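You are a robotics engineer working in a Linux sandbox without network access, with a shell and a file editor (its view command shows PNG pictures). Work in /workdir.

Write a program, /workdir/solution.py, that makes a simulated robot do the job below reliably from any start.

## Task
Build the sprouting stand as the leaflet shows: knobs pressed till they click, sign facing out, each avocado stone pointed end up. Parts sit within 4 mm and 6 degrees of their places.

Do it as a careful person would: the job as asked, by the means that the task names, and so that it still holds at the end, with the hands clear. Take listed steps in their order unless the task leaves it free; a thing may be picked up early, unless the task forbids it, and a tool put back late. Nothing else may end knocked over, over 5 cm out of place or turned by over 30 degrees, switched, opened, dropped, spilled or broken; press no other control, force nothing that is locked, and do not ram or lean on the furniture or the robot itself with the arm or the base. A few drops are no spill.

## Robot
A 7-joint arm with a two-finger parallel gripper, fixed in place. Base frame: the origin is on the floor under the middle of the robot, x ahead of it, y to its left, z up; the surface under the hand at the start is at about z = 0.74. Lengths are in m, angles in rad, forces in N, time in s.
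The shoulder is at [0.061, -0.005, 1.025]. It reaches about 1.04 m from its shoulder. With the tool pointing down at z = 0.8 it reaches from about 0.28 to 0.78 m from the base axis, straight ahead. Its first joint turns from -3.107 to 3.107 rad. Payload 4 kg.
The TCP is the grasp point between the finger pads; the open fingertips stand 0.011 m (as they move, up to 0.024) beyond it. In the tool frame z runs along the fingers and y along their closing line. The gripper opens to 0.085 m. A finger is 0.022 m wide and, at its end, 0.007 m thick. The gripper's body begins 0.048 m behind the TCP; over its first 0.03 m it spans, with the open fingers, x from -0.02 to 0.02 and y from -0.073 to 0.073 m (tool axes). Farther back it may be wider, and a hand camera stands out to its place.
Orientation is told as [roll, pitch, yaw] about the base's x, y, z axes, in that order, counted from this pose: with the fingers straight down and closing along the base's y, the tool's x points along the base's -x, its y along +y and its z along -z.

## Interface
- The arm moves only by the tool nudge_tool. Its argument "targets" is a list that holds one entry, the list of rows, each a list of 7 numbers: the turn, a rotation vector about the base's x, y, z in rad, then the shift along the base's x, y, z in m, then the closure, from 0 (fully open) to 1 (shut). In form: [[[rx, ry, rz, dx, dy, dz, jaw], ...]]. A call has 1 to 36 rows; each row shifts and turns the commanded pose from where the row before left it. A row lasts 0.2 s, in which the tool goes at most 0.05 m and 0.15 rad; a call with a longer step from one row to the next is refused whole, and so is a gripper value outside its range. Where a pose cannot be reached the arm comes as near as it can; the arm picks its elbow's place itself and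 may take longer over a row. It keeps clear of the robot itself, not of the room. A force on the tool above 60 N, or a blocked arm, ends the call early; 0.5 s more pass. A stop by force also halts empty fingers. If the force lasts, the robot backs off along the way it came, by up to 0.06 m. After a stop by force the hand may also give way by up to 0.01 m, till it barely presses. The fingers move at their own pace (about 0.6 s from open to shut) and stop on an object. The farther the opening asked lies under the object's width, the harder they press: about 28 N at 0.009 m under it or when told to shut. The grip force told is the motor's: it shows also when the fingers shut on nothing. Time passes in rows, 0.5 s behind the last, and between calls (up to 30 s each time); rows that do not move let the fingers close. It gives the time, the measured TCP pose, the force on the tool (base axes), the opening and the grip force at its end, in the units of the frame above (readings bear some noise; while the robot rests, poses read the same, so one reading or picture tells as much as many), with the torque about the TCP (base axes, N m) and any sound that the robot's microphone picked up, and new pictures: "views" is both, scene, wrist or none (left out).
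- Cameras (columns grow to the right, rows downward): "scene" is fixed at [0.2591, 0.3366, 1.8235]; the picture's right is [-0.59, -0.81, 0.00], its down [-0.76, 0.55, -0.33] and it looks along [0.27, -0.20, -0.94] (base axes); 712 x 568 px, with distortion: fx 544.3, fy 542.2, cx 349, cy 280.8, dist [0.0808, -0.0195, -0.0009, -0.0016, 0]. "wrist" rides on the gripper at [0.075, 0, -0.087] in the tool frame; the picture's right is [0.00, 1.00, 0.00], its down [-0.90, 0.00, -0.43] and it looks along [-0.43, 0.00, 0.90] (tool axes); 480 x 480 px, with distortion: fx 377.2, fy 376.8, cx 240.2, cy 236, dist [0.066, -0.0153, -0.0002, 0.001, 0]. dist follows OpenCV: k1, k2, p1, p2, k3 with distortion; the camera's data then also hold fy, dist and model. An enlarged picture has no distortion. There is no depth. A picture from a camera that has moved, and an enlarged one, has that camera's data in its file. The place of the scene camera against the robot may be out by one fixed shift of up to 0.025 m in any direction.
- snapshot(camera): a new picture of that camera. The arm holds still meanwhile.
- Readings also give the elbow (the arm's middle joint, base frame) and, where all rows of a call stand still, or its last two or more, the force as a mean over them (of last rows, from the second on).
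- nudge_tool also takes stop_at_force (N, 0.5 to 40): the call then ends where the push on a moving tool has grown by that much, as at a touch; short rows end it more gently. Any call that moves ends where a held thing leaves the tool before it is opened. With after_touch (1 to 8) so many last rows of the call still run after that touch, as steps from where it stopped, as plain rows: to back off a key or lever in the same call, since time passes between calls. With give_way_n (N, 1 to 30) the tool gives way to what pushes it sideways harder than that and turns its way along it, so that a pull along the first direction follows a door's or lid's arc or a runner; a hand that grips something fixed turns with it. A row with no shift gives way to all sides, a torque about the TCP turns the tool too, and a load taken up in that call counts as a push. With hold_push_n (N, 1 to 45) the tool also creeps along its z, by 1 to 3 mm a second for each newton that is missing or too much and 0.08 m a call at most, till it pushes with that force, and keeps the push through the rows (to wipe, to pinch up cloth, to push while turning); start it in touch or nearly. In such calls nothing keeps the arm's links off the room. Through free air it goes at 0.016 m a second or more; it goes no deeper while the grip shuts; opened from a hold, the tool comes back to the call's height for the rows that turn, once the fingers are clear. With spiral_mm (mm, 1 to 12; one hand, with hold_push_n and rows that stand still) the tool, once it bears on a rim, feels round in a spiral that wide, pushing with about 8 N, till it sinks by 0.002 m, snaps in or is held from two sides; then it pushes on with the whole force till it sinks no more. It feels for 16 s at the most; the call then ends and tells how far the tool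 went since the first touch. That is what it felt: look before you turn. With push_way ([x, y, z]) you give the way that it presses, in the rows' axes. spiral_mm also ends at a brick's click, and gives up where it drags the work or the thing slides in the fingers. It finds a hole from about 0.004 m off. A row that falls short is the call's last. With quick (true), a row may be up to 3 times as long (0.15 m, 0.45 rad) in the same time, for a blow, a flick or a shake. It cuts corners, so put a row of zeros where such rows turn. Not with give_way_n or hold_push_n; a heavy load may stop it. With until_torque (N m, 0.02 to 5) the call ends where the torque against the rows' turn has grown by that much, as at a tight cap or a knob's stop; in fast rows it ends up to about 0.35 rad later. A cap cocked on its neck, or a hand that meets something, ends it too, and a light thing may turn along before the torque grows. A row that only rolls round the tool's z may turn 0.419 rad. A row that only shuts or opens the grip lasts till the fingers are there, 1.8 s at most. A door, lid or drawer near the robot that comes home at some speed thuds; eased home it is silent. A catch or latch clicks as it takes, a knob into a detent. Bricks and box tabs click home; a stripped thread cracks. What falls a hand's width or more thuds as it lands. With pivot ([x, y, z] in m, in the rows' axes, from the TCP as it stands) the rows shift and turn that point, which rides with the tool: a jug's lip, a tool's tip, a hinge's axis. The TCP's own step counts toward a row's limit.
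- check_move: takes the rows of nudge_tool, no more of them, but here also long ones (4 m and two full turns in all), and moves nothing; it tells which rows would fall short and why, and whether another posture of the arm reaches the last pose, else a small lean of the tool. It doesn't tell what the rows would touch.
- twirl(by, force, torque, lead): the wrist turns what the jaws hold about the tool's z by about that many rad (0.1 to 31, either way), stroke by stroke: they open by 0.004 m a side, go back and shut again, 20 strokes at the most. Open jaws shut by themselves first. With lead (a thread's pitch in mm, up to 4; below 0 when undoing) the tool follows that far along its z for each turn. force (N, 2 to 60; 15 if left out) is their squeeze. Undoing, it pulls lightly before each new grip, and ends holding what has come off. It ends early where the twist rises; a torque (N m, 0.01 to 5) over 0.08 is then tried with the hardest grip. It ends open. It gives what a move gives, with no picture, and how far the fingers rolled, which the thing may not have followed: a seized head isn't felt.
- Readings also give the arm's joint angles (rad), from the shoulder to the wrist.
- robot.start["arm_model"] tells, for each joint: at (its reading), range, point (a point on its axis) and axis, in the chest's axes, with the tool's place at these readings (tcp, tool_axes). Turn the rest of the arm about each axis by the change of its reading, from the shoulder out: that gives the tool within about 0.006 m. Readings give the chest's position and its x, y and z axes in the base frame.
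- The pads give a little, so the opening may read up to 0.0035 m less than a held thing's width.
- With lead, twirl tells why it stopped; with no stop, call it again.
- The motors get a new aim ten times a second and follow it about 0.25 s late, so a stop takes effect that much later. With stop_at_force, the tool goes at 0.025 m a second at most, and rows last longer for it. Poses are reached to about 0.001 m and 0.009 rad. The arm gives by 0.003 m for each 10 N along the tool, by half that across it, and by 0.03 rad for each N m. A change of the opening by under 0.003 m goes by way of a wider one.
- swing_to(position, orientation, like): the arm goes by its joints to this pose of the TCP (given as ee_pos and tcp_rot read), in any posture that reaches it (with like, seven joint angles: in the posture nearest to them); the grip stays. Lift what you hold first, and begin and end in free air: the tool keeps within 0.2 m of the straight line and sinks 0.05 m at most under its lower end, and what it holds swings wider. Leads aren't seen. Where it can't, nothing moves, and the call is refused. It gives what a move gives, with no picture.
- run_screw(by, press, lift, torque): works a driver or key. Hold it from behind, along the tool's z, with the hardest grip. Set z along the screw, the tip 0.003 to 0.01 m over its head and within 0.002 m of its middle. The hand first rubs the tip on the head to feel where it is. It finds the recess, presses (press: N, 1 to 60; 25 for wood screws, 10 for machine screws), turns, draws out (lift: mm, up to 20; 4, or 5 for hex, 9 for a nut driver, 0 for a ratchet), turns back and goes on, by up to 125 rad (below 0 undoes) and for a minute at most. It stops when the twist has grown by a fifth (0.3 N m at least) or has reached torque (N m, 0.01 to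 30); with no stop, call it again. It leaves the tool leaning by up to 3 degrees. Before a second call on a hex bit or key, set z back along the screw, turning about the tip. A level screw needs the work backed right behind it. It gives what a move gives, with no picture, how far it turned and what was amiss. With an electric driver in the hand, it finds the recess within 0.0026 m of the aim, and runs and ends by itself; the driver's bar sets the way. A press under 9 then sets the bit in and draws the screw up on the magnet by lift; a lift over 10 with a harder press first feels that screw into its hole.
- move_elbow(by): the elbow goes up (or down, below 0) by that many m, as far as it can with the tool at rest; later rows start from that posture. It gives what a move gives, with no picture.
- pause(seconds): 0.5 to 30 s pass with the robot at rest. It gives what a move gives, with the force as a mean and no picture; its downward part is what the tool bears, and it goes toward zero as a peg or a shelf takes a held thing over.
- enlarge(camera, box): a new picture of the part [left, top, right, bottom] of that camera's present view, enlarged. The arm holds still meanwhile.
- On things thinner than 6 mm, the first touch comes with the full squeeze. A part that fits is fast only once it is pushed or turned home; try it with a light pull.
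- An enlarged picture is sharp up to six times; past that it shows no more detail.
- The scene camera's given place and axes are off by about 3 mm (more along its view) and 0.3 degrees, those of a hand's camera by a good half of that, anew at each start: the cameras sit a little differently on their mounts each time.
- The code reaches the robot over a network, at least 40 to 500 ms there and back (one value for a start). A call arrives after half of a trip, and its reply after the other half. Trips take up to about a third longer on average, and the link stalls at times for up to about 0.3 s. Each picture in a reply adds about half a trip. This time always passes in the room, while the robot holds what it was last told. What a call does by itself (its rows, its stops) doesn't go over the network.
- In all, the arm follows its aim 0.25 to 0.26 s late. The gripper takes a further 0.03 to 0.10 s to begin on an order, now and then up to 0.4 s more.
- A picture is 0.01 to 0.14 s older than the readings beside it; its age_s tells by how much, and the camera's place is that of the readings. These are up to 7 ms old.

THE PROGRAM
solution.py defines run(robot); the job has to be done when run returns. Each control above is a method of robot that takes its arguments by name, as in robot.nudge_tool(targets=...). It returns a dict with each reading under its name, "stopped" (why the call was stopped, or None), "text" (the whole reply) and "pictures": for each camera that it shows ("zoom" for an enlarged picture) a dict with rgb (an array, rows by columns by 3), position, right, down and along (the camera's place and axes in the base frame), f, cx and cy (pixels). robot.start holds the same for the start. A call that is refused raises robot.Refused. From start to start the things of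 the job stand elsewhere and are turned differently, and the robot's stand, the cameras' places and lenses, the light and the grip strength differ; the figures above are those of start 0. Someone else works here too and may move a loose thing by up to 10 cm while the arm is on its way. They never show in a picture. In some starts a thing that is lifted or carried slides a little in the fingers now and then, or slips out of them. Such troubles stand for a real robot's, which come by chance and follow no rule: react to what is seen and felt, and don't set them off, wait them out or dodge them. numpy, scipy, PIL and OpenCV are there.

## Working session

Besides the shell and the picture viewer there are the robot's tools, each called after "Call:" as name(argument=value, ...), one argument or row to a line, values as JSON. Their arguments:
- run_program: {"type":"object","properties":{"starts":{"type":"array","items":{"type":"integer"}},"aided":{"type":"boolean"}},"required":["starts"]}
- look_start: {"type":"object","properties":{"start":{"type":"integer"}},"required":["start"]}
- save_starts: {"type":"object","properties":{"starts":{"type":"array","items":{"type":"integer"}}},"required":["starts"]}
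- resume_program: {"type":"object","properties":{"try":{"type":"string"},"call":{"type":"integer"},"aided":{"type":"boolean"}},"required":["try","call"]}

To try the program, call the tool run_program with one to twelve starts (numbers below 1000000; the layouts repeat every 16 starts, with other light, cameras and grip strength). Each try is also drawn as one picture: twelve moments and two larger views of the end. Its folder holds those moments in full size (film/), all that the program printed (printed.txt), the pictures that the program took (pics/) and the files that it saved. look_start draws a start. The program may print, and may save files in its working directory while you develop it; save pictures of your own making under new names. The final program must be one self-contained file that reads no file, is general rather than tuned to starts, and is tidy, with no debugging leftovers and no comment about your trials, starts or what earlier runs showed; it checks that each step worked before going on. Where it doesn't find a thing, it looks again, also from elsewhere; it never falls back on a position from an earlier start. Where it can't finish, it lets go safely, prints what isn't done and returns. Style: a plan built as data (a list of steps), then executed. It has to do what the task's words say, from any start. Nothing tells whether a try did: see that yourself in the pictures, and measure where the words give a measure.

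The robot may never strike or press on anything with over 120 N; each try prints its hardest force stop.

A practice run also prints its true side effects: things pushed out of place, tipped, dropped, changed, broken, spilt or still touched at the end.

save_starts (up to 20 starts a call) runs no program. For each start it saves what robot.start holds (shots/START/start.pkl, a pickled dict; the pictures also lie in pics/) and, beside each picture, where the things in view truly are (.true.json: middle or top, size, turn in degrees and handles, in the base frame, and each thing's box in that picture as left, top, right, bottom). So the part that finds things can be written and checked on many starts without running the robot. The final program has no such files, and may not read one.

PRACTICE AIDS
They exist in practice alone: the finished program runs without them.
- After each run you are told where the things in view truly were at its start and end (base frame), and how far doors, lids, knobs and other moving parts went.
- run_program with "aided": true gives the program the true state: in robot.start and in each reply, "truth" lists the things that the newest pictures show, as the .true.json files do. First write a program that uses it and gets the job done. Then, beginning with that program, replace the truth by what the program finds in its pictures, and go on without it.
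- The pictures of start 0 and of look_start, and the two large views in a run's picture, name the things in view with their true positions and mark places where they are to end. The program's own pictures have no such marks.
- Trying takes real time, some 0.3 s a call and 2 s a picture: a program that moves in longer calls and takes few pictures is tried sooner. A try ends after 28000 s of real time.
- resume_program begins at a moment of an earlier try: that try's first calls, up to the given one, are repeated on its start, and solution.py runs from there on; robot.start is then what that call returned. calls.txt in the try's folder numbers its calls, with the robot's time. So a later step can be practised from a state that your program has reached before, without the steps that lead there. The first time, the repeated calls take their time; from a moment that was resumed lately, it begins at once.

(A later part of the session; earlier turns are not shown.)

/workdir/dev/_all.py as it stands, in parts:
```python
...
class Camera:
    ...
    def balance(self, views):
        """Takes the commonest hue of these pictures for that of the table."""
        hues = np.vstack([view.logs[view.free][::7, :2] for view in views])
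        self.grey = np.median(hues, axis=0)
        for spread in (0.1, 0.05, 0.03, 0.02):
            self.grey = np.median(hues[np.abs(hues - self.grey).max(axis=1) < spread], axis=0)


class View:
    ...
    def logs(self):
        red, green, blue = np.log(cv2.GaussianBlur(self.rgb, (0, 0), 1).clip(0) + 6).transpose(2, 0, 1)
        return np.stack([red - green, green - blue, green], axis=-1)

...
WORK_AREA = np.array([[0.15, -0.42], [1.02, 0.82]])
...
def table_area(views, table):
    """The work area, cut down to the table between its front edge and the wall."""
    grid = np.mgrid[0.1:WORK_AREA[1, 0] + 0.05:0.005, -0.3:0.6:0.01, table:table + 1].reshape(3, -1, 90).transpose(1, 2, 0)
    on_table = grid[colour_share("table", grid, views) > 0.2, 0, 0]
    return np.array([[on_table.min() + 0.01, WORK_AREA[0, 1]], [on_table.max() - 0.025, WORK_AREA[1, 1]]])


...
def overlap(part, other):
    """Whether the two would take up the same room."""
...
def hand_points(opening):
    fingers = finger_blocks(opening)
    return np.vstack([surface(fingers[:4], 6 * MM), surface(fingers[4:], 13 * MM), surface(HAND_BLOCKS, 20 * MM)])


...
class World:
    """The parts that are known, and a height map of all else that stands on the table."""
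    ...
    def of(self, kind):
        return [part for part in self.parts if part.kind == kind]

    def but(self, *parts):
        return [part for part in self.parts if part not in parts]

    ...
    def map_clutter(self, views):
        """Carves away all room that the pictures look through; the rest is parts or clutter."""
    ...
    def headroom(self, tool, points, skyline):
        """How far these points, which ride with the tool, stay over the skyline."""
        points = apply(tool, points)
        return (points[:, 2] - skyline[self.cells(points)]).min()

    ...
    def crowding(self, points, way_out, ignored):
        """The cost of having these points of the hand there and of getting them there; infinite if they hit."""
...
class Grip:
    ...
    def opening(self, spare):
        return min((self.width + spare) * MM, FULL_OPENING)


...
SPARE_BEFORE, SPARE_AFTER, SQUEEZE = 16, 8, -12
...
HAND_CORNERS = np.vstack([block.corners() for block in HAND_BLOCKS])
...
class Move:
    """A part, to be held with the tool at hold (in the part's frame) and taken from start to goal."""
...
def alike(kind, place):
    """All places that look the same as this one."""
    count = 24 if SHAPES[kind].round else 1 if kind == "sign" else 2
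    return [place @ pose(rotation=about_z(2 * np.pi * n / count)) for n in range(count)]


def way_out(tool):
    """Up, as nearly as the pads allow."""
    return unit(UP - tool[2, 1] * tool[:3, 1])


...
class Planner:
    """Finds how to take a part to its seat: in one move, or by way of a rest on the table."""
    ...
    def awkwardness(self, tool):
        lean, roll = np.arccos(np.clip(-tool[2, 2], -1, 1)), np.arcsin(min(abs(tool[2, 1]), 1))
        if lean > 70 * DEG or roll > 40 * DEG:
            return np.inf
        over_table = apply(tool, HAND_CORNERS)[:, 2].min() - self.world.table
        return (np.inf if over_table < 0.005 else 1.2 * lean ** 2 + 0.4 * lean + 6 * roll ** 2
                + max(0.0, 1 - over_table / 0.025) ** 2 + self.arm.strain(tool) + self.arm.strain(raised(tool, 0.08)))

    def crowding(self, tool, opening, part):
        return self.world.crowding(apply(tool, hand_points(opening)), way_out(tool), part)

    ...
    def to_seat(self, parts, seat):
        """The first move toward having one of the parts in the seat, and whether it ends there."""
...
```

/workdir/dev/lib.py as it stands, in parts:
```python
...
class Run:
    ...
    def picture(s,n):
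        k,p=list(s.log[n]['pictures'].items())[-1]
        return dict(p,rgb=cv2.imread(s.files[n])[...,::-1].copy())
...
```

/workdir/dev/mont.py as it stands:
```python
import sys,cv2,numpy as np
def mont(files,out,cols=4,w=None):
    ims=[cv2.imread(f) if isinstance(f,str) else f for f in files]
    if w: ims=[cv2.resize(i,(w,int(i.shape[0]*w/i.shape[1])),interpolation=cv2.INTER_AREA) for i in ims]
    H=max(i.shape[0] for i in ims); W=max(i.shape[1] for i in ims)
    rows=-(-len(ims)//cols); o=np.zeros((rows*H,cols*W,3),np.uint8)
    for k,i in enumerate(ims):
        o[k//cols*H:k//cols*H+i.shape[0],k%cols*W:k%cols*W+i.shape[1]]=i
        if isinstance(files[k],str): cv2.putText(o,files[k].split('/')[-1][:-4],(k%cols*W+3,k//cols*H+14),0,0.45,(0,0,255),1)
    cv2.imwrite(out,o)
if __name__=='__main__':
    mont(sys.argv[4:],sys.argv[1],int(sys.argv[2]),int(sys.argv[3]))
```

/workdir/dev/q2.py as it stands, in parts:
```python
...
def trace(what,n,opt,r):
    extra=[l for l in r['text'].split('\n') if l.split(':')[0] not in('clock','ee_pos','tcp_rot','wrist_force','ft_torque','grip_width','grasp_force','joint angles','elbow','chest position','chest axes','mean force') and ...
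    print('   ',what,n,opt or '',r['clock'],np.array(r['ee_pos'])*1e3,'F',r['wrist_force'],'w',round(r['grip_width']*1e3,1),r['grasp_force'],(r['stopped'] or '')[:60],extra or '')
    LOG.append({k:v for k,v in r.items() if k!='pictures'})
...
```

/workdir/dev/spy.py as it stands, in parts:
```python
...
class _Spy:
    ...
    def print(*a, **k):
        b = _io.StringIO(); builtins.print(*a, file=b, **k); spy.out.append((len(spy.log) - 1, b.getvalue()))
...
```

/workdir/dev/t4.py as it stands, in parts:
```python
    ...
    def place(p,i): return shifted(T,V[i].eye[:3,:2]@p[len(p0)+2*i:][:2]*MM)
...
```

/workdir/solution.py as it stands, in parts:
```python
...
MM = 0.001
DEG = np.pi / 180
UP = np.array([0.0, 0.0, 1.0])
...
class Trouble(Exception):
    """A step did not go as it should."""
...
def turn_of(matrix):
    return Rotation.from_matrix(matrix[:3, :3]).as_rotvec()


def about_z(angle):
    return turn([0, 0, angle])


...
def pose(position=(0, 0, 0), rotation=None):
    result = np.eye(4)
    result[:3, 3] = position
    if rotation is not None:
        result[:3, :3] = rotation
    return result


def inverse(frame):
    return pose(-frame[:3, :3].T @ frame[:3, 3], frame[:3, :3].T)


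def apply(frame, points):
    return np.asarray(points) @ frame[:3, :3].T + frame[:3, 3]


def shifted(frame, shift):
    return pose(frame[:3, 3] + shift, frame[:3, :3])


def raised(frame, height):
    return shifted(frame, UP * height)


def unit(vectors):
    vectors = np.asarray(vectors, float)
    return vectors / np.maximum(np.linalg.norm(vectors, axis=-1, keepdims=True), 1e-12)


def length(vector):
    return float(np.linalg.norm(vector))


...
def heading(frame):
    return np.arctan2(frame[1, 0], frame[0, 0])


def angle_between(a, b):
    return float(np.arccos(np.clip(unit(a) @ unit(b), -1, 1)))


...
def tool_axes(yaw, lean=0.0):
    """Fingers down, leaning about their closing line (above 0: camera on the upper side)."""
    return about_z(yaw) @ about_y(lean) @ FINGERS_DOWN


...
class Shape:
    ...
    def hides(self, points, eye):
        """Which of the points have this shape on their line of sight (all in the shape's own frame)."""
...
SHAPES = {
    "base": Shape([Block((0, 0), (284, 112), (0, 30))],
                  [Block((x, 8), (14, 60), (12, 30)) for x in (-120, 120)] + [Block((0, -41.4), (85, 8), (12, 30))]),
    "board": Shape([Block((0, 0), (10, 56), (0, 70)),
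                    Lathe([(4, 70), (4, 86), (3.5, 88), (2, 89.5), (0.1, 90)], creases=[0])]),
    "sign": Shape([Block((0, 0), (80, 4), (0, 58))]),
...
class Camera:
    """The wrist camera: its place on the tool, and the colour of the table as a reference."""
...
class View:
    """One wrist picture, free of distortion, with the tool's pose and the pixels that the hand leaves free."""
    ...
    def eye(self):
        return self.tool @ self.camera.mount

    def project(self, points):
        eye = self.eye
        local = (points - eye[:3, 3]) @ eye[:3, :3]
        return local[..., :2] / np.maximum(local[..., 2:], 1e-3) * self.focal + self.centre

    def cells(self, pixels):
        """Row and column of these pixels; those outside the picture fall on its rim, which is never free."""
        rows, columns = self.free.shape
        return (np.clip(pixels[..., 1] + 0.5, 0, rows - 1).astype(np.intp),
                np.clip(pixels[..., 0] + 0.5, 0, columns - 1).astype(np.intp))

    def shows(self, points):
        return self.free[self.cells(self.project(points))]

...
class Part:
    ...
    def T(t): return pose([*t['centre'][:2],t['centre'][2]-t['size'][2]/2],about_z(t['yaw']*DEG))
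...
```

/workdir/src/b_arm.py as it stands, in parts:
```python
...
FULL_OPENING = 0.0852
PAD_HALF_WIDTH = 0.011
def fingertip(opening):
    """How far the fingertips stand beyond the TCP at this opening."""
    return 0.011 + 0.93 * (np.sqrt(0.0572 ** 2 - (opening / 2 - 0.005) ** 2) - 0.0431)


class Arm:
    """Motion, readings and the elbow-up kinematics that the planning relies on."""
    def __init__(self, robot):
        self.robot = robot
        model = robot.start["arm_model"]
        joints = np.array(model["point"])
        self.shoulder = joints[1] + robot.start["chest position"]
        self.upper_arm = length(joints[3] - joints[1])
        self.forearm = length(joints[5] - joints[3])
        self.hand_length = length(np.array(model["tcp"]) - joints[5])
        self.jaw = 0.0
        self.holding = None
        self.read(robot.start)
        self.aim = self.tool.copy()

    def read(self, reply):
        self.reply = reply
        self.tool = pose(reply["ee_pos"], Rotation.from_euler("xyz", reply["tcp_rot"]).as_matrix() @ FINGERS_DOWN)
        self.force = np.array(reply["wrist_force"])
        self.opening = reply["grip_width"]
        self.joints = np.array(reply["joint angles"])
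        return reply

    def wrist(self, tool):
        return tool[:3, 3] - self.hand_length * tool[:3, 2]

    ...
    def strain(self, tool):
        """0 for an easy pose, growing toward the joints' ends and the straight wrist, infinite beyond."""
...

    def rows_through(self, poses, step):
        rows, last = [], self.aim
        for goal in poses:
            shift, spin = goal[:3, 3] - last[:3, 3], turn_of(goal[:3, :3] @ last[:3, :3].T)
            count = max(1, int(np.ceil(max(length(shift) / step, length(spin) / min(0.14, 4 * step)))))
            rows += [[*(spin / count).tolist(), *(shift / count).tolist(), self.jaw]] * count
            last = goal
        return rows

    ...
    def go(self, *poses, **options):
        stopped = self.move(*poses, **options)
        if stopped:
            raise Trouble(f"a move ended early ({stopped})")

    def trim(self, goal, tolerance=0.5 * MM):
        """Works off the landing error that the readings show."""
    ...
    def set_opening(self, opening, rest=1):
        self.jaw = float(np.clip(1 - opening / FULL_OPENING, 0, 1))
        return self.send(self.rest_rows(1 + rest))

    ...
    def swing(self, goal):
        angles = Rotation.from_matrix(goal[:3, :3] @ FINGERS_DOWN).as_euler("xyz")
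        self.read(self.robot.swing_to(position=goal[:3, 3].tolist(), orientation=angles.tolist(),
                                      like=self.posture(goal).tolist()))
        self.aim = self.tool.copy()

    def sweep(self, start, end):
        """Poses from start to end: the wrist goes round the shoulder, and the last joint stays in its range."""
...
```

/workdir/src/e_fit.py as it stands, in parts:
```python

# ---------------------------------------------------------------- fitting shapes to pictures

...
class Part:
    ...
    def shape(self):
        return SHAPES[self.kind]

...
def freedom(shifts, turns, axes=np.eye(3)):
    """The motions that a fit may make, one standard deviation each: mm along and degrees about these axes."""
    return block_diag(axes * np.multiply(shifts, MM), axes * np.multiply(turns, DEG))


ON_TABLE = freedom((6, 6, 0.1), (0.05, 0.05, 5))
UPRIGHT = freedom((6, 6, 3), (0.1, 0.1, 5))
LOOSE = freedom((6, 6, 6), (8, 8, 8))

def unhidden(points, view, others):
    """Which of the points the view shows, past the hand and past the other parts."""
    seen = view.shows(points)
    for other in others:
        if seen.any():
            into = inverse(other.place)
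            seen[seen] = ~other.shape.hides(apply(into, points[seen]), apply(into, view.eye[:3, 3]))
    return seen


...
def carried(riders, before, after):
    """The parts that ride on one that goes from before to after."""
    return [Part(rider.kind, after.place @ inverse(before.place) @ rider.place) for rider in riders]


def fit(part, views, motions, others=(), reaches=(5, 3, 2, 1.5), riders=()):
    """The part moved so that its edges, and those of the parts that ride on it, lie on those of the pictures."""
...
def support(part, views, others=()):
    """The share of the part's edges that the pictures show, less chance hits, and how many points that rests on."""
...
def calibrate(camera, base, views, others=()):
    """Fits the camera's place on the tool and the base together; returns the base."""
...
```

```bash
cd /workdir; python - <<'E'
def sub(path, old, new, count=1):
    s=open(path).read(); assert old in s,(path,old); open(path,'w').write(s.replace(old,new,count))
sub('src/e_fit.py','''def unhidden(points, view, others):
    """Which of the points the view shows, past the hand and past the other parts."""
    seen = view.shows(points)
    for other in others:
        if seen.any():
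            into = inverse(other.place)
            seen[seen] = ~other.shape.hides(apply(into, points[seen]), apply(into, view.eye[:3, 3]))
    return seen
''','''def in_sight(points, eye, others):
    """Which of the points none of the parts hides from the eye."""
    seen = np.ones(len(points), bool)
    for other in others:
        if seen.any():
            into = inverse(other.place)
            seen[seen] = ~other.shape.hides(apply(into, points[seen]), apply(into, eye[:3, 3]))
    return seen


def unhidden(points, view, others):
    """Which of the points the view shows, past the hand and past the other parts."""
    seen = view.shows(points)
    seen[seen] = in_sight(points[seen], view.eye, others)
    return seen
''')
sub('src/b_arm.py','''    def rows_through(self''','''    def within_reach(self, tool):
        """This pose, drawn toward the robot if the arm is too short for it."""
        reach = self.wrist(tool) - self.shoulder
        most = np.sqrt(max((self.upper_arm + self.forearm - 0.005) ** 2 - reach[2] ** 2, 0))
        return shifted(tool, -unit(reach * [1, 1, 0]) * max(length(reach[:2]) - most, 0))

    def rows_through(self''')
sub('src/b_arm.py','''        self.joints = np.array(reply["joint angles"])
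''','''        self.clicks += any(sound in str(reply.get("heard")) for sound in ("snap", "click"))
''')
sub('src/b_arm.py','''        self.holding = None
        self.read(robot.start)''','''        self.holding = None
        self.clicks = 0
        self.read(robot.start)''')
E
cat > src/i_pilot.py <<'E'


# ---------------------------------------------------------------- getting about

class Pilot:
    """Takes the hand and its load, a part whose place is in the tool's frame, over all that is on the table."""

    def __init__(self, arm, world):
        self.arm, self.world = arm, world
        self.load = None

    def body(self):
        points = [hand_points(round(self.arm.opening, 3))[::3], HAND_CORNERS]
        if self.load:
            points += [self.load.hull, apply(self.load.place, self.load.shape.skin)]
        return np.vstack(points)

    def skyline(self):
        return self.world.skyline(0.02 if self.load else 0.035)

    def travel(self, goal, descend=True):
        """Goes to the goal or, without descend, only as far down to it as is safe. A load is carried low."""
        arm, body, skyline = self.arm, self.body(), self.skyline()
        path = [arm.aim, *arm.sweep(arm.aim, goal)]
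        levels = np.array([tool[2, 3] for tool in path])
        needs = levels - [self.world.headroom(tool, body, skyline) for tool in path]
        least = np.r_[levels[0], np.full(len(path) - 2, levels.min()), levels[-1]] if self.load else levels
        least = np.maximum(least, ndimage.maximum_filter1d(needs, 3))
        least = np.minimum(np.maximum.accumulate(least), np.maximum.accumulate(least[::-1])[::-1])
        order = np.arange(len(path))
        heights = (least - 0.035 * np.abs(order[:, None] - order)).max(axis=1)
        path = [arm.within_reach(raised(tool, rise)) for tool, rise in zip(path, heights - levels)]
        end = goal if descend else raised(goal, max(needs[-1] - levels[-1], 0))
        step = 0.035 if self.load else 0.048
        if heights[0] > levels[0] + 0.005:
            arm.go(path[0], step=step)
        if path[-1][2, 3] > end[2, 3] + 0.005:
            arm.go(*path[1:], step=step)
            arm.go(end, step=0.025, rest=2)
        else:
            arm.go(*path[1:-1], end, step=step, rest=2)
E
cat > src/j_eyes.py <<'E'


# ---------------------------------------------------------------- looking

KIT = {"base": 1, "deck": 1, "rack": 1, "sign": 1, "board": 2, "collar": 3, "stone": 3, "knob": 2, "beaker": 3}
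SURE = {"base": 0.38, "deck": 0.38, "rack": 0.4, "sign": 0.3, "board": 0.37, "collar": 0.3, "stone": 0.33,
        "knob": 0.38, "beaker": 0.27}
ROUNDS = [  # rings of (camera's distance from the robot, twist of the hand, bearings)
    [(0.36, 0, (-30, -5, 20, 45, 70)), (0.67, 0, (66, 50, 34, 18, 2, -14))],
    [(0.62, 50, (-22, -4, 14, 32, 50)), (0.48, -50, (78, 56, 34, 12, -10))],
]
SURVEY_HEIGHT = 0.45


def turned_over(place):
    """The four ways in which the sign can fill this place."""
    middle = SHAPES["sign"].middle
    flips = [np.diag(signs) for signs in ((1.0, 1, 1), (-1.0, -1, 1), (1.0, -1, -1), (-1.0, 1, -1))]
    return [place @ pose(middle - flip @ middle, flip) for flip in flips]


def lettering(sign, views, others):
    """How much chalk the pictures show where this sign has its word: 1 plenty, -1 none, 0 not in sight."""
    band = apply(sign.place, np.mgrid[-30:31:1.0, -2.1:-2, 40:48:1.0].reshape(3, -1).T * MM)
    board = apply(sign.place, np.mgrid[-36:37:4.0, -2.1:-2, 20:56:4.0].reshape(3, -1).T * MM)
    total = weight = 0.0
    for view in views:
        facing = unit(sign.middle - view.eye[:3, 3]) @ sign.place[:3, 1]
        seen = [points[unhidden(points, view, others)] for points in (band, board)]
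        if facing > 0.25 and min(len(seen[0]) / len(band), len(seen[1]) / len(board)) > 0.3:
            chalk, ground = (view.logs[..., 2][view.cells(view.project(points))] for points in seen)
            total += facing * np.clip((chalk.mean() - np.percentile(ground, 20) - 0.25) / 0.15, -1, 1)
            weight += facing
    return total / (weight + 0.1)


class Eyes:
    """Keeps the world up to date with what the wrist camera shows."""

    def __init__(self, robot, arm, world, pilot):
        self.robot, self.arm, self.world, self.pilot = robot, arm, world, pilot
        self.camera = Camera()
        self.mirages = []

    def snap(self):
        return View(self.camera, self.robot.snapshot(camera="wrist")["pictures"]["wrist"], self.arm.tool, self.arm.opening)

    def tool_for(self, eye, axes):
        return pose(eye - axes @ self.camera.mount[:3, 3], axes)

    def look_over_table(self, rings):
        poses = [self.tool_for([self.arm.shoulder[0], 0, self.world.table + SURVEY_HEIGHT]
                               + about_z(bearing * DEG) @ [radius, 0, 0], tool_axes((180 + bearing + twist) * DEG, 34 * DEG))
                 for radius, twist, bearings in rings for bearing in bearings]
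        self.arm.jaw, views = 0.0, []
        if self.world.gaps is None:
            self.arm.swing(poses[0])
        for tool in poses:
            if views or self.world.gaps is None:
                self.arm.go(*self.arm.sweep(self.arm.aim, tool), step=0.048, rest=2)
            else:
                self.pilot.travel(tool)
            views.append(self.snap())
        return views

    def look_around(self, part, count, slants=(30, 45), distance=0.27):
        """Pictures of the part from well-spread directions."""
        options, body, skyline = [], self.pilot.body(), self.pilot.skyline()
        for yaw, slant, side in product(range(0, 360, 15), slants, (-1, 1)):
            axes = tool_axes(yaw * DEG, (17 + side * slant) * DEG)
            sight = axes @ self.camera.mount[:3, :3] @ unit([0, -0.15, 1])
            for away in (distance, distance + 0.07):
                tool = self.tool_for(part.middle - away * sight, axes)
                if np.isfinite(self.arm.strain(tool)) and self.world.headroom(tool, body, skyline) > 0:
                    seen = in_sight(apply(part.place, part.shape.inside), tool @ self.camera.mount, self.world.but(part))
                    facing = sight @ part.place[:3, 1] if part.kind == "sign" else 0
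                    cost = self.arm.strain(tool) + 8 * away - 3 * seen.mean() - 2 * facing
                    options.append((cost, tool, unit(sight[:2])))
                    break
        if not options:
            raise Trouble(f"found no place from which to look at the {part.kind}")
        views, taken = [], []
        for _ in range(count):
            _, tool, way = min(options, key=lambda option: option[0] + 0.02 * len(self.arm.sweep(self.arm.aim, option[1]))
                               + sum(2.5 * (option[2] @ old) ** 2 + option[2] @ old for old in taken))
            self.pilot.travel(tool)
            views.append(self.snap())
            taken.append(way)
        return views

    def get_bearings(self):
        """Finds the base, and calibrates the camera on it; returns the pictures."""
        world, views = self.world, []
        for rings in ROUNDS:
            views += self.look_over_table(rings)
            self.camera.balance(views)
            world.area = table_area(views, world.table)
            world.map_clutter(views)
            found = search("base", views, world.table, [], 0, world.area)
            if found and found[0][0] > 0.6 * SURE["base"]:
                base = found[0][1]
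                views += self.look_around(base, 4, (15, 30), 0.32)
                world.parts = [calibrate(self.camera, base, views)]
                world.table = world.base.place[2, 3]
                return views
        raise Trouble("did not find the base")

    def survey(self, views=None, hints=()):
        """Checks the known parts, finds the others and maps the clutter. Hints are parts that may be there."""
        world, first = self.world, views is not None
        views = views or self.look_over_table(ROUNDS[0])
        if not first:
            self.review(views)
        for rings in (None, *ROUNDS[1:]):
            views = views + (self.look_over_table(rings) if rings else [])
            world.map_clutter(views)
            for kind in KIT:
                self.find(kind, views, first, [hint for hint in hints if hint.kind == kind])
            if all(len(world.of(kind)) >= count for kind, count in KIT.items() if kind != "rack"):
                break
        world.map_clutter(views)

    def review(self, views):
        """Forgets the parts that are no longer where they were."""
        world = self.world
        self.relocate(world.base, views)
        for part in world.but(world.base):
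            fitted = part if part.step else fit(part, views, ON_TABLE, world.but(part))
            share = belief(fitted, views, world.but(part))
            if share is None or share > SURE[part.kind] * (0.3 if part.step else 0.7) or part.step and part.shape.clear:
                part.place = fitted.place
            else:
                world.parts.remove(part)

    def find(self, kind, views, as_laid_out, hints):
        """Adds the missing parts of this kind; doubtful ones only after a closer look."""
        world = self.world
        for tier in range(1 if kind == "rack" else 3):
            if len(world.of(kind)) >= KIT[kind]:
                return
            found = search(kind, views, world.table, world.parts, tier, world.area)
            found += [(belief(hint, views, world.parts) or 0, hint) for hint in hints if tier == 0]
            for share, part in sorted(found, key=lambda result: -result[0])[:KIT[kind] + 1]:
                if (len(world.of(kind)) >= KIT[kind] or share < 0.5 * SURE[kind]
                        or any(overlap(part, other) for other in world.parts + self.mirages)):
                    continue
                if kind == "rack" or as_laid_out and tier == 0 and kind != "sign" and share > SURE[kind]:
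                    world.parts.append(part)
                else:
                    self.examine(part, as_laid_out and tier == 0)

    def examine(self, guess, as_laid_out):
        """Looks closely at a guess, and adds the part that is there, if there is one."""
        world, kind = self.world, guess.kind
        views = self.look_around(guess, 2 if as_laid_out else 3)
        fitted = fit(guess, views, ON_TABLE if as_laid_out and kind != "deck" else LOOSE, world.parts)
        found = [(belief(fitted, views, world.parts) or 0, fitted)]
        for tier in range(1 if as_laid_out and found[0][0] > SURE[kind] else 3):
            found += [(share - 0.02 * tier, part) for share, part in
                      search(kind, views, world.table, world.parts, tier, guess.middle[:2] + [[-0.035], [0.035]])]
        share, part = max(found, key=lambda result: result[0])
        if share < 0.8 * SURE[kind]:
            self.mirages.append(guess)
            return
        if kind == "sign":
            self.read_sign(part, views)
        world.parts.append(part)

    def read_sign(self, sign, views):
        """Turns the sign's frame to where the pictures show its lettering; returns how clearly they do."""
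        others = self.world.but(sign)
        readings = [(lettering(Part("sign", place), views, others), place) for place in turned_over(sign.place)]
        reading, sign.place = max(readings, key=lambda option: option[0] + 0.1 * option[1][2, 2])
        return reading

    def relocate(self, part, views, others=()):
        """Fits a loose part, or the base with all that is seated on it; returns whether the pictures bear it out."""
        world, kind = self.world, part.kind
        riders = world.seated if kind == "base" else []
        others = [*world.but(part, *riders), *others]
        motions = freedom((5, 5, 2), (2, 2, 4)) if kind == "deck" else UPRIGHT if kind == "stone" else ON_TABLE

        def weigh(guess):
            fitted = fit(guess, views, motions, others, (8, 5, 3, 2, 1.5), carried(riders, part, guess))
            return belief(fitted, views, others + carried(riders, part, fitted)) or 0, fitted

        share, best = weigh(part)
        if share < SURE[kind]:
            for _, guess in search(kind, views, world.table, others, 0, part.middle[:2] + [[-0.13], [0.13]])[:2]:
                ways = [guess.place @ pose(rotation=about_z(yaw)) for yaw in (0, np.pi)]
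                rival = weigh(Part(kind, max(ways, key=lambda place: place[:3, 0] @ part.place[:3, 0])))
                if rival[0] > max(share + 0.1, 0.9 * SURE[kind]):
                    share, best = rival
        if share > 0.7 * SURE[kind]:
            for rider, moved in zip(riders, carried(riders, part, best)):
                rider.place = moved.place
            part.place = best.place
        return share > 0.7 * SURE[kind]

    def confirm(self, part):
        """Measures the part from where the hand is, or else from higher up; returns the picture."""
        for rise in (0, 0.08, 0.1):
            if rise:
                self.arm.go(self.arm.within_reach(raised(self.arm.aim, rise)), rest=2)
            view = self.snap()
            if self.relocate(part, [view], self.measure_load(view)):
                return view
        raise Trouble(f"the {part.kind} is not where it was")

    def measure_load(self, view):
        """Finds how the load lies between the pads; returns it, if there is one, as a part in the room."""
        load = self.pilot.load
        if load is None:
            return []
        closing = view.tool[:3, 1]
        axes = np.c_[np.cross(closing, way_out(view.tool)), closing, way_out(view.tool)]
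        motions = freedom((2, 0.3, 4), (0.1, 0.5 if load.kind == "stone" else 2, 0.1), axes)
        guesses = [Part(load.kind, shifted(view.tool @ load.place, axes[:, 2] * slide * MM)) for slide in (0, -4, 4, -8)]
        fits = [fit(guess, [view], motions, (), (10, 6, 4, 2.5)) for guess in guesses]
        held = max(fits, key=lambda part: support(part, [view])[0] + 0.04 * (part is fits[0]))
        load.place = inverse(view.tool) @ held.place
        return [held]
E
cat > src/k_build.py <<'E'


# ---------------------------------------------------------------- the job

@dataclass(frozen=True)
class Step:
    """A part of this kind goes to the seat (mm in the base's frame), entry mm deep into or onto another."""
    name: str
    kind: str
    seat: tuple
    entry: float
    onto: str


ENDS, HOLES = {"left": -120, "right": 120}, {"middle": 0, "left": -72, "right": 72}
PLAN = [
    *(Step(f"{side} end board", "board", (x, 8, 12), 18, "base") for side, x in ENDS.items()),
    Step("sign", "sign", (0, -41.4, 12), 18, "base"),
    Step("deck", "deck", (0, 8, 82), 20, "board"),
    *(Step(f"{side} knob", "knob", (x, 8, 90), 12, "board") for side, x in ENDS.items()),
    *(Step(f"{side} beaker", "beaker", (x, 8, 30), 60, "deck") for side, x in HOLES.items()),
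    *(Step(f"{side} collar", "collar", (x, 8, 114), 8, "beaker") for side, x in HOLES.items()),
    *(Step(f"{side} stone", "stone", (x, 8, 118), 14, "collar") for side, x in HOLES.items()),
]
MOST_OFF, MOST_TILT = 3.2 * MM, 4 * DEG
MOST_ATTEMPTS = 9
FEELERS = [(0, 0), (0, 0), (1.5, 0), (-1.5, 0), (0, 1.5), (0, -1.5)]


class Builder:
    def __init__(self, robot):
        self.robot = robot
        self.arm, self.world = Arm(robot), World()
        self.pilot, self.planner = Pilot(self.arm, self.world), Planner(self.arm, self.world)
        self.eyes = Eyes(robot, self.arm, self.world, self.pilot)
        self.move = None

    def seat(self, step):
        return self.world.base.place @ pose(np.array(step.seat) * MM)

    def sits(self, part, step):
        """Whether the part is in this step's seat, within the tolerances."""
        seat = Part(step.kind, self.seat(step))
        twist = min(length(turn_of(place[:3, :3].T @ part.place[:3, :3])) for place in alike(step.kind, seat.place))
        return (length(part.middle - seat.middle) < MOST_OFF
                and (angle_between(part.axis, UP) if part.shape.round else twist) < MOST_TILT)

    def open_steps(self):
        return [step for step in PLAN if not any(part.step is step for part in self.world.parts)]

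    def execute(self):
        """Works on the first open step till none is left and a last look agrees."""
        self.eyes.survey(self.eyes.get_bearings())
        attempts, in_doubt = dict.fromkeys([*PLAN, None], 0), False
        while True:
            step = next(iter(self.open_steps()), None)
            attempts[step] += 1
            if attempts[step] > MOST_ATTEMPTS:
                raise Trouble("too many attempts")
            try:
                if in_doubt:
                    self.free_hand()
                    self.eyes.survey(hints=[Part(open_step.kind, self.seat(open_step)) for open_step in self.open_steps()])
                    in_doubt = False
                elif step:
                    self.work_on(step)
                elif self.look_over_stand():
                    return
            except (Trouble, self.robot.Refused) as trouble:
                print(f"{step.name if step else 'last look'}: {trouble}")
                in_doubt = True

    def work_on(self, step):
        seat = Part(step.kind, self.seat(step))
        loose = [part for part in self.world.of(step.kind) if not part.step]
        loose = [part for part in loose if overlap(part, seat)] or loose
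        if not loose:
            raise Trouble(f"no {step.kind} is to be seen")
        part, clicks = loose[0], self.arm.clicks
        if not self.sits(part, step):
            self.move, direct = self.planner.to_seat(loose, seat.place)
            part = self.move.part
            if not self.pick_up(self.move):
                return
            clicks = self.arm.clicks
            if not direct:
                return self.set_down(self.move.goal)
            self.insert(step, inverse(self.world.base.place) @ self.move.goal)
        if step.kind == "knob" and self.arm.clicks == clicks:
            self.press(part)
        self.inspect(part, step)

    def hover(self, tool, part):
        """The pose over this grasp of the part from which the camera has it in view and the fingers are clear of it."""
        tips = apply(tool, [0, 0, fingertip(self.arm.opening)])[2] - PAD_HALF_WIDTH * abs(tool[2, 0])
        return self.arm.within_reach(shifted(tool, way_out(tool) * max(part.top + 0.025 - tips, 0.05)))

    def pick_up(self, move):
        """Grasps the part and lifts it; False if it turns out to have moved, so that the move needs planning anew."""
        arm, part = self.arm, move.part
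        planned, spin = Part(part.kind, part.place), inverse(part.place) @ move.start
        arm.jaw = 1 - move.grip.opening(SPARE_BEFORE) / FULL_OPENING
        self.pilot.travel(self.hover(move.start @ move.hold, part))
        over = arm.aim
        self.eyes.confirm(part)
        if np.abs(part.hull - planned.hull).max() > 8 * MM or arm.aim is not over:
            return False
        move.start = part.place @ spin
        grasp = move.start @ move.hold
        over = self.hover(grasp, part)
        near = shifted(over, -0.018 * way_out(grasp))
        arm.go(near, step=0.02, rest=1)
        arm.trim(near, 0.7 * MM)
        if arm.move(grasp, step=0.005, stop_at_force=5) and length(arm.tool[:3, 3] - grasp[:3, 3]) > 3 * MM:
            arm.go(over, step=0.02)
            raise Trouble(f"the fingers met something on their way down to the {part.kind}")
        arm.trim(grasp, 0.8 * MM)
        arm.set_opening(move.grip.opening(SQUEEZE))
        if not -5 * MM < arm.opening - move.grip.width * MM < 3 * MM or arm.opening < 1.5 * MM:
            arm.set_opening(move.grip.opening(SPARE_BEFORE))
            arm.go(over, step=0.02)
            raise Trouble(f"the fingers did not close on the {part.kind} as they should")
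        arm.holding = max(arm.opening - 7 * MM, arm.opening / 2)
        self.world.parts.remove(part)
        self.pilot.load = Part(part.kind, inverse(move.hold))
        arm.go(raised(grasp, 0.025), step=0.012)
        return True

    def aim_at(self, step, goal, view):
        """The goal, shifted to suit how the parts that are to hold this one sit in their own play."""
        shifts, held = [], Part(step.kind, view.tool @ self.pilot.load.place)
        for part in self.world.of(step.onto):
            if part.step and length((part.middle - goal[:3, 3])[:2]) < max(part.shape.size[0], held.shape.size[0]) / 2:
                part.place = fit(part, [view], freedom((1, 1, 0.3), (0.1, 0.1, 0.3)), [*self.world.but(part), held],
                                 (3, 2, 1.5)).place
                shifts.append((part.place - self.seat(part.step))[:3, 3] * [1, 1, 0])
        return shifted(goal, np.mean(shifts, axis=0)) if shifts else goal

    def insert(self, step, goal_on_base):
        """Takes the load to its seat, lowers it till it bears there, and lets go."""
        arm, load, entry = self.arm, self.pilot.load, step.entry * MM
        self.pilot.travel(raised(self.world.base.place @ goal_on_base @ inverse(load.place), entry + 0.02))
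        for feeler in FEELERS:
            view = self.eyes.confirm(self.world.base)
            put = self.aim_at(step, self.world.base.place @ goal_on_base, view) @ inverse(load.place)
            put = shifted(put, about_z(heading(put)) @ [*feeler, 0] * MM)
            over, ready, clicks = raised(put, entry + 0.02), raised(put, entry + 0.004), arm.clicks
            if length((over - arm.aim)[:3, 3]) > 0.02:
                self.pilot.travel(over)
                continue
            arm.go(ready, step=0.012, rest=1)
            arm.trim(ready)
            for push in (3,) if step.kind == "stone" else (6, 12, 20) if step.kind == "knob" else (6, 12):
                arm.move(raised(put, -0.006), step=0.0005 * min(push, 6), stop_at_force=push)
                short = arm.tool[2, 3] - put[2, 3]
                if arm.clicks > clicks if step.kind == "knob" else short < 2.5 * MM:
                    break
                if short > entry - 1.5 * MM and push > 6:
                    break
            if short < 0.55 * entry:
                return self.let_go(raised(arm.tool @ load.place, -short))
            arm.go(over, step=0.015, rest=2)
        raise Trouble("it does not go in")

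    def set_down(self, goal):
        """Puts the load on the table, or back where it came from."""
        arm, load = self.arm, self.pilot.load
        self.pilot.travel(raised(goal @ inverse(load.place), 0.035))
        self.eyes.measure_load(self.eyes.snap())
        put = goal @ inverse(load.place)
        arm.go(raised(put, 0.025), step=0.012, rest=1)
        arm.trim(raised(put, 0.025))
        arm.move(raised(put, -0.006), step=0.0025, stop_at_force=3)
        self.let_go(raised(arm.tool @ load.place, put[2, 3] - arm.tool[2, 3]))

    def let_go(self, place):
        arm, move = self.arm, self.move
        move.part.place = place
        self.world.parts.append(move.part)
        arm.holding = self.pilot.load = None
        arm.set_opening(move.grip.opening(SPARE_AFTER))
        arm.go(self.hover(arm.tool, move.part), step=0.02, rest=2)

    def press(self, knob):
        """Presses on the knob with the shut fingers till it clicks or goes no further."""
        arm, clicks = self.arm, self.arm.clicks
        tips = apply(knob.place, [0, 0, knob.shape.size[2]])
        tools = [pose(tips - fingertip(0) * axes[:, 2], axes) for axes in
                 (tool_axes(yaw * DEG, lean * DEG) for yaw in range(0, 360, 15) for lean in (-20, -10, 0, 10, 20))]
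        tool = min(tools, key=lambda tool: self.planner.awkwardness(tool) + self.planner.crowding(tool, 0, knob))
        self.pilot.travel(raised(tool, 0.03))
        arm.set_opening(0)
        for push in (12, 25):
            arm.move(raised(tool, -0.015), step=0.003, stop_at_force=push)
            if arm.clicks > clicks:
                break
        arm.go(raised(tool, 0.05), step=0.02)
        arm.set_opening(0.05, rest=2)

    def inspect(self, part, step, views=None):
        """Measures a part that should be seated, and counts its step as done if it is."""
        others, closely = self.world.but(part), part.kind in ("stone", "sign")
        views = views or (self.eyes.look_around(part, 2, (45, 55), 0.24) if closely else [self.eyes.snap()])
        motions = freedom((2, 2, 2), (8, 8, 0.1)) if part.kind == "stone" else freedom((2, 2, 1), (0.5, 0.5, 1))
        part.place = fit(part, views, motions, others).place
        if (belief(part, views, others) or 0) < 0.5 * SURE[part.kind]:
            self.world.parts.remove(part)
            raise Trouble(f"the {part.kind} is not in its seat")
        if part.kind == "sign":
            self.eyes.read_sign(part, views)
        part.step = step if self.sits(part, step) else None

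    def look_over_stand(self):
        """A last look at what lies on top; returns whether all is in its place."""
        views = self.eyes.look_around(self.world.of("deck")[0], 3, (45, 55), 0.3)
        self.eyes.review(views)
        for stone in self.world.of("stone"):
            self.inspect(stone, stone.step, views)
        return not self.open_steps()

    def free_hand(self):
        """Puts back what the hand still holds, and rises clear of everything."""
        arm = self.arm
        if arm.holding:
            self.set_down(self.move.start)
        self.pilot.load = None
        arm.aim = arm.tool.copy()
        arm.move(arm.within_reach(raised(arm.tool, np.clip(self.world.table + 0.25 - arm.tool[2, 3], 0.005, 0.15))), step=0.025)
        arm.set_opening(FULL_OPENING)


def run(robot):
    builder = Builder(robot)
    try:
        builder.execute()
    except (Trouble, robot.Refused) as trouble:
        print(f"Giving up: {trouble}")
    try:
        builder.free_hand()
    except (Trouble, robot.Refused) as trouble:
        print(f"Could not clear the hand: {trouble}")
    undone = [step.name for step in builder.open_steps()]
    print("Not done: " + ", ".join(undone) if undone else "The stand is built.")
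E
cat > dev/trace.py <<'E'

# ---- dev tracing
import time as _t, copy as _copy
NOTES=[]
np.set_printoptions(precision=1,suppress=True,linewidth=170)
def _short(x):
    if isinstance(x,Part): return f"{x.kind}({x.middle[0]*1e3:.1f},{x.middle[1]*1e3:.1f},{x.middle[2]*1e3:.1f} y{heading(x.place)/DEG:.1f} t{angle_between(x.axis,UP)/DEG:.1f})"
    if isinstance(x,Step): return x.name
    if isinstance(x,Move): return f"Move({x.cost:.1f} {_short(x.part)} w{x.grip.width} lean{np.arctan2(-x.hold[2,0]*0+x.hold[2,0],-x.hold[2,2])/DEG:.0f})" if x.part else 'None'
    if isinstance(x,View): return f"v{x.n}"
    if isinstance(x,(list,tuple)): return '['+' '.join(_short(y) for y in x[:3])+('..' if len(x)>3 else '')+']'
    if isinstance(x,np.ndarray): return str(x[:3,3]*1e3) if x.shape==(4,4) else '#'
    if isinstance(x,float): return f'{x:.2f}'
    return str(x)[:20]
def _wrap(owner,name,after=False,state=False):
    f=getattr(owner,name) if not isinstance(owner,dict) else owner[name]
    def g(*a,**k):
        args=a if isinstance(owner,dict) else a[1:]
        txt=' '.join(_short(x) for x in args); t0=_t.process_time()
        if state: NOTES.append((name,len(SPY.log)-1,_state(a[0]),txt))
        if not after: print(name,txt)
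        r=f(*a,**k)
        if after: print(' ',name,txt,'->',_short(r),' '.join(_short(x) for x in args[:1] if isinstance(x,Part) and _short(x) not in txt),f'{_t.process_time()-t0:.1f}s')
        return r
    if isinstance(owner,dict): owner[name]=g
    else: setattr(owner,name,g)
def _state(o):
    w=o.world; e=getattr(o,'eyes',o); ld=e.pilot.load
    return dict(parts=[(p.kind,p.place.copy(),PLAN.index(p.step) if p.step else None) for p in w.parts],mount=e.camera.mount.copy(),grey=e.camera.grey,table=w.table,area=w.area,load=ld and (ld.kind,ld.place.copy()))
_snap=Eyes.snap
def _snap2(s):
    v=_snap(s); v.n=len(SPY.log)-1; return v
Eyes.snap=_snap2
for _n in ('work_on','pick_up','insert','set_down','press','look_over_stand','free_hand'): _wrap(Builder,_n,state=True)
for _n in ('inspect','aim_at'): _wrap(Builder,_n,True,True)
for _n in ('survey','examine','review'): _wrap(Eyes,_n,state=True)
for _n in ('relocate','read_sign'): _wrap(Eyes,_n,True,True)
_ml=Eyes.measure_load
def _ml2(s,v):
    if s.pilot.load is None: return []
    NOTES.append(('measure_load',len(SPY.log)-1,_state(s),''))
    b=Part(s.pilot.load.kind,v.tool@s.pilot.load.place); r=_ml(s,v)
    print('  load',_short(r[0]),'shift',v.tool[:3,:3].T@(r[0].middle-b.middle)*1e3,'turn',v.tool[:3,:3].T@turn_of(r[0].place@inverse(b.place))/DEG,'support %.2f %d'%support(r[0],[v])); return r
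Eyes.measure_load=_ml2
_b=belief; _depth=[0]
def belief(p,v,o):
    r=_b(p,v,o)
    if not _depth[0]: print('   belief',_short(p),_short(r and float(r)))
    return r
_s=search
def search(kind,views,table,others,tier=0,area=WORK_AREA):
    _depth[0]+=1; t0=_t.process_time()
    try: r=_s(kind,views,table,others,tier,area)
    finally: _depth[0]-=1
    print('   search',kind,tier,' '.join(f'{s:.2f}@{p.middle[0]*1e3:.0f},{p.middle[1]*1e3:.0f},{p.middle[2]*1e3:.0f}t{angle_between(p.axis,UP)/DEG:.0f}' for s,p in r[:5]),f'{_t.process_time()-t0:.1f}s'); return r
E
cat > dev/mk.sh <<'E'
#!/bin/bash
cd /workdir
if [ "$1" = final ]; then cat src/*.py > solution.py; else cat src/*.py dev/trace.py "$@" dev/spy.py > solution.py; fi
python -m py_compile solution.py && wc -l solution.py
E
chmod +x dev/mk.sh; dev/mk.sh; cd dev; cat > a.py <<'E'
from lib import *
class FR:
    def __init__(s,start): s.start=start
r=Run('010_start18'); a=Arm(FR(r.log[0])); w=World(); e=Eyes(None,a,w,None)
for rings in ROUNDS:
  for radius,twist,bs in rings:
    for b in bs:
        t=e.tool_for([a.shoulder[0],0,.74+.45]+about_z(b*DEG)@[radius,0,0],tool_axes((180+b+twist)*DEG,34*DEG)); print(radius,b,round(a.strain(t),2),t[:3,3],apply(t,hand_points(.085)).min(0)[2].round(3),apply(t,hand_points(.085)).max(0)[0].round(3))
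E
python a.py
```

```text
1717 solution.py
0.36 -30 0.0 [ 0.37 -0.17  1.08] 1.06 0.405
0.36 -5 0.0 [ 0.41 -0.03  1.08] 1.06 0.448
0.36 20 0.0 [0.39 0.12 1.08] 1.06 0.43
0.36 45 0.0 [0.31 0.25 1.08] 1.06 0.359
0.36 70 0.0 [0.18 0.33 1.08] 1.06 0.252
0.67 66 0.0 [0.33 0.6  1.08] 1.06 0.398
0.67 50 0.0 [0.49 0.5  1.08] 1.06 0.54
0.67 34 0.0 [0.61 0.37 1.08] 1.06 0.65
0.67 18 0.0 [0.69 0.2  1.08] 1.06 0.729
0.67 2 0.0 [0.72 0.02 1.08] 1.06 0.758
0.67 -14 0.0 [ 0.7  -0.16  1.08] 1.06 0.741
0.62 -22 0.0 [ 0.63 -0.24  1.08] 1.06 0.668
0.62 -4 0.0 [ 0.67 -0.05  1.08] 1.06 0.724
0.62 14 0.0 [0.66 0.14 1.08] 1.06 0.725
0.62 32 0.0 [0.59 0.32 1.08] 1.06 0.663
0.62 50 0.0 [0.47 0.46 1.08] 1.06 0.551
0.48 78 0.0 [0.15 0.46 1.08] 1.06 0.193
0.48 56 0.0 [0.32 0.4  1.08] 1.06 0.358
0.48 34 0.0 [0.45 0.27 1.08] 1.06 0.489
0.48 12 0.0 [0.52 0.11 1.08] 1.06 0.567
0.48 -10 0.0 [ 0.53 -0.07  1.08] 1.06 0.593
```

Call:
run_program(
  starts=[28],
  aided=true,
)

```text
start 28: the program ran to its end; ended at 88 s after 36 calls; force stops 0; side effects: none; picture: runs/012_start28/film.png
truly, at the start (base frame, m): slotted oak base middle [0.417, 0.181, 0.755], turned 14.0 degrees; end board middle [0.467, 0.554, 0.79], turned -18.0 degrees; end board middle [0.515, 0.539, 0.79], turned -18.0 degrees; chalk sign middle [0.418, 0.57, 0.774], turned -108.0 degrees; holed deck middle [0.689, 0.303, 0.757], turned -104.0 degrees; clear beaker middle [0.54, -0.061, 0.786], turned 66.0 degrees; sprouting collar middle [0.717, -0.124, 0.75], turned -64.0 degrees; avocado stone middle [0.452, 0.423, 0.767], turned -88.0 degrees; clear beaker middle [0.524, 0.328, 0.786], turned 137.0 degrees; sprouting collar middle [0.671, -0.034, 0.75], turned -100.0 degrees; avocado stone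 middle [0.518, 0.425, 0.767], turned -88.0 degrees; clear beaker middle [0.522, 0.034, 0.786], turned 61.0 degrees; sprouting collar middle [0.867, -0.069, 0.75], turned 126.0 degrees; avocado stone middle [0.627, 0.576, 0.763], turned 70.0 degrees; wooden knob middle [0.399, -0.027, 0.75], turned -35.0 degrees; wooden knob middle [0.441, 0.04, 0.75], turned -95.0 degrees
truly, at the end (base frame, m): slotted oak base middle [0.417, 0.181, 0.755], turned 14.0 degrees; end board middle [0.467, 0.554, 0.79], turned -18.0 degrees; end board middle [0.515, 0.539, 0.79], turned -18.0 degrees; chalk sign middle [0.418, 0.57, 0.774], turned -108.0 degrees; holed deck middle [0.689, 0.303, 0.757], turned -104.0 degrees; clear beaker middle [0.54, -0.061, 0.786], turned 66.0 degrees; sprouting collar middle [0.717, -0.124, 0.75], turned -64.0 degrees; avocado stone middle [0.452, 0.423, 0.767], turned -88.0 degrees; clear beaker middle [0.524, 0.328, 0.786], turned 137.0 degrees; sprouting collar middle [0.671, -0.034, 0.75], turned -100.0 degrees; avocado stone middle [0.518, 0.425, 0.767], turned -88.0 degrees; clear beaker middle [0.522, 0.034, 0.786], turned 61.0 degrees; sprouting collar middle [0.867, -0.069, 0.75], turned 126.0 degrees; avocado stone middle [0.627, 0.576, 0.763], turned 70.0 degrees; wooden knob middle [0.399, -0.027, 0.75], turned -35.0 degrees; wooden knob middle [0.441, 0.04, 0.75], turned -95.0 degrees
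Not done: left end board, right end board, sign, deck, left knob, right knob, middle beaker, left beaker, right beaker, middle collar, left collar, right collar, middle stone, left stone, right stone
```

```bash
cd /workdir; cat runs/012_start28/out.txt
```

```text
[23]    search base 0 0.55@418,181,755t0 11.1s
[34] survey [v3 v5 v7..]
[34]    search deck 0 0.54@689,304,757t3 0.12@688,287,746t2 6.7s
[34]    search rack 0 0.46@465,555,748t0 4.5s
[34]    search sign 0 0.20@660,-411,773t0 0.17@414,558,773t0 0.15@199,1,773t0 0.10@198,41,773t0 0.09@200,75,773t0 1.4s
[34] examine sign(660.5,-411.0,773.3 y91.0 t0.0) True
[34] Giving up: found no place from which to look at the sign
[34] free_hand 
[36] Not done: left end board, right end board, sign, deck, left knob, right knob, middle beaker, left beaker, right beaker, middle collar, left collar, right collar, middle stone, left stone, right stone
```

```bash
cd /workdir/dev; export OMP_NUM_THREADS=1 OPENBLAS_NUM_THREADS=1; rm -f ../pics/m1.png; cat > a.py <<'E'
from lib import *
r=Run('012_start28')
mont([r.files[n] for n in r.files],'../pics/m1.png',5,300)
E
python a.py
```

```text
(no output)
```

View /workdir/pics/m1.png

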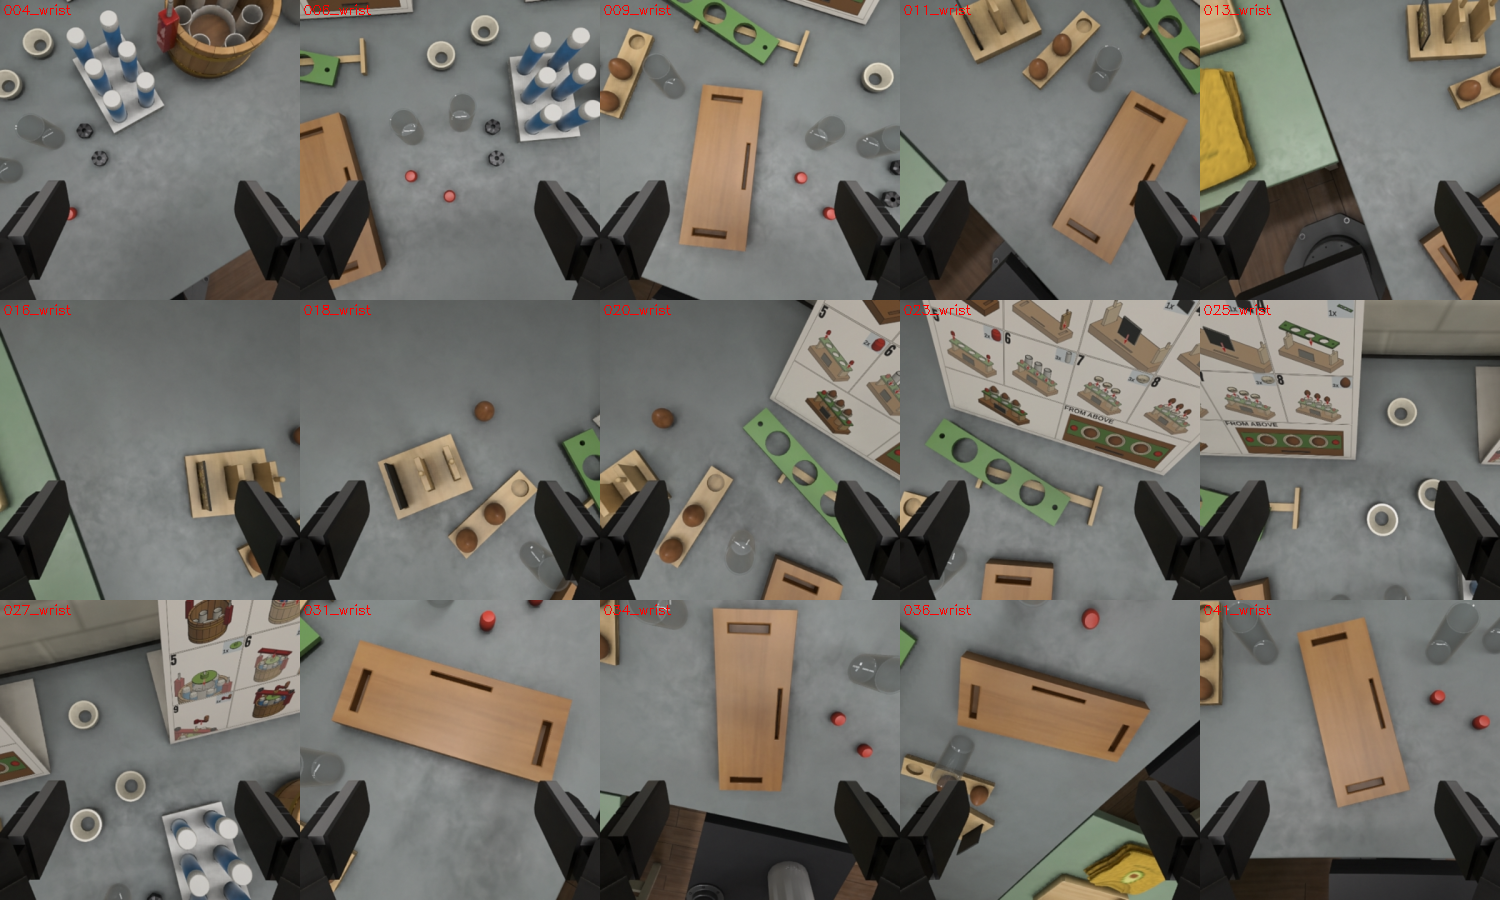

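```bash
cd /workdir; cat > dev/sub.py <<'E'
def sub(path, old, new, count=1):
    path='/workdir/'+path; s=open(path).read(); assert old in s,(path,old); open(path,'w').write(s.replace(old,new,count))
E
cd dev; python - <<'E'
from sub import sub
sub('src/j_eyes.py','''            found = search(kind, views, world.table, world.parts, tier, world.area)
            found += [(belief(hint, views, world.parts) or 0, hint) for hint in hints if tier == 0]
''','''            found = search(kind, views, world.table, world.parts, tier, world.area)
            for hint in (*hints, *self.in_rack()) if tier == 0 else ():
                if hint.kind == kind:
                    hint = fit(hint, views, ON_TABLE, world.parts)
                    found.append(((belief(hint, views, world.parts) or 0) + 0.05, hint))
''')
sub('src/j_eyes.py','''                self.find(kind, views, first, [hint for hint in hints if hint.kind == kind])''','''                self.find(kind, views, first, hints)''')
sub('src/j_eyes.py','''    def find(self, kind''','''    def in_rack(self):
        """The parts that the rack's slots may hold."""
        return [Part(kind, rack.place @ pose(np.array([x, 0, 5]) * MM, about_z(yaw * DEG)))
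                for rack in self.world.of("rack") for kind, x, yaw in RACK_SLOTS]

    def find(self, kind''')
sub('src/j_eyes.py','''SURVEY_HEIGHT = 0.45
''','''SURVEY_HEIGHT = 0.45
RACK_SLOTS = [("sign", -50, -90), ("sign", 50, 90), ("board", -51, 0), ("board", 0, 0), ("board", 51, 0)]
''')
sub('src/j_eyes.py','''        if not options:
            raise Trouble(f"found no place from which to look at the {part.kind}")
        views, taken = [], []
        for _ in range(count):''','''        views, taken = [], []
        for _ in range(count if options else 0):''')
sub('src/j_eyes.py','''        fitted = fit(guess, views, ON_TABLE if as_laid_out and kind != "deck" else LOOSE, world.parts)''','''        fitted = fit(guess, views, ON_TABLE if as_laid_out and kind != "deck" else LOOSE, world.parts)''')
E
./mk.sh
```

```text
1724 solution.py
```

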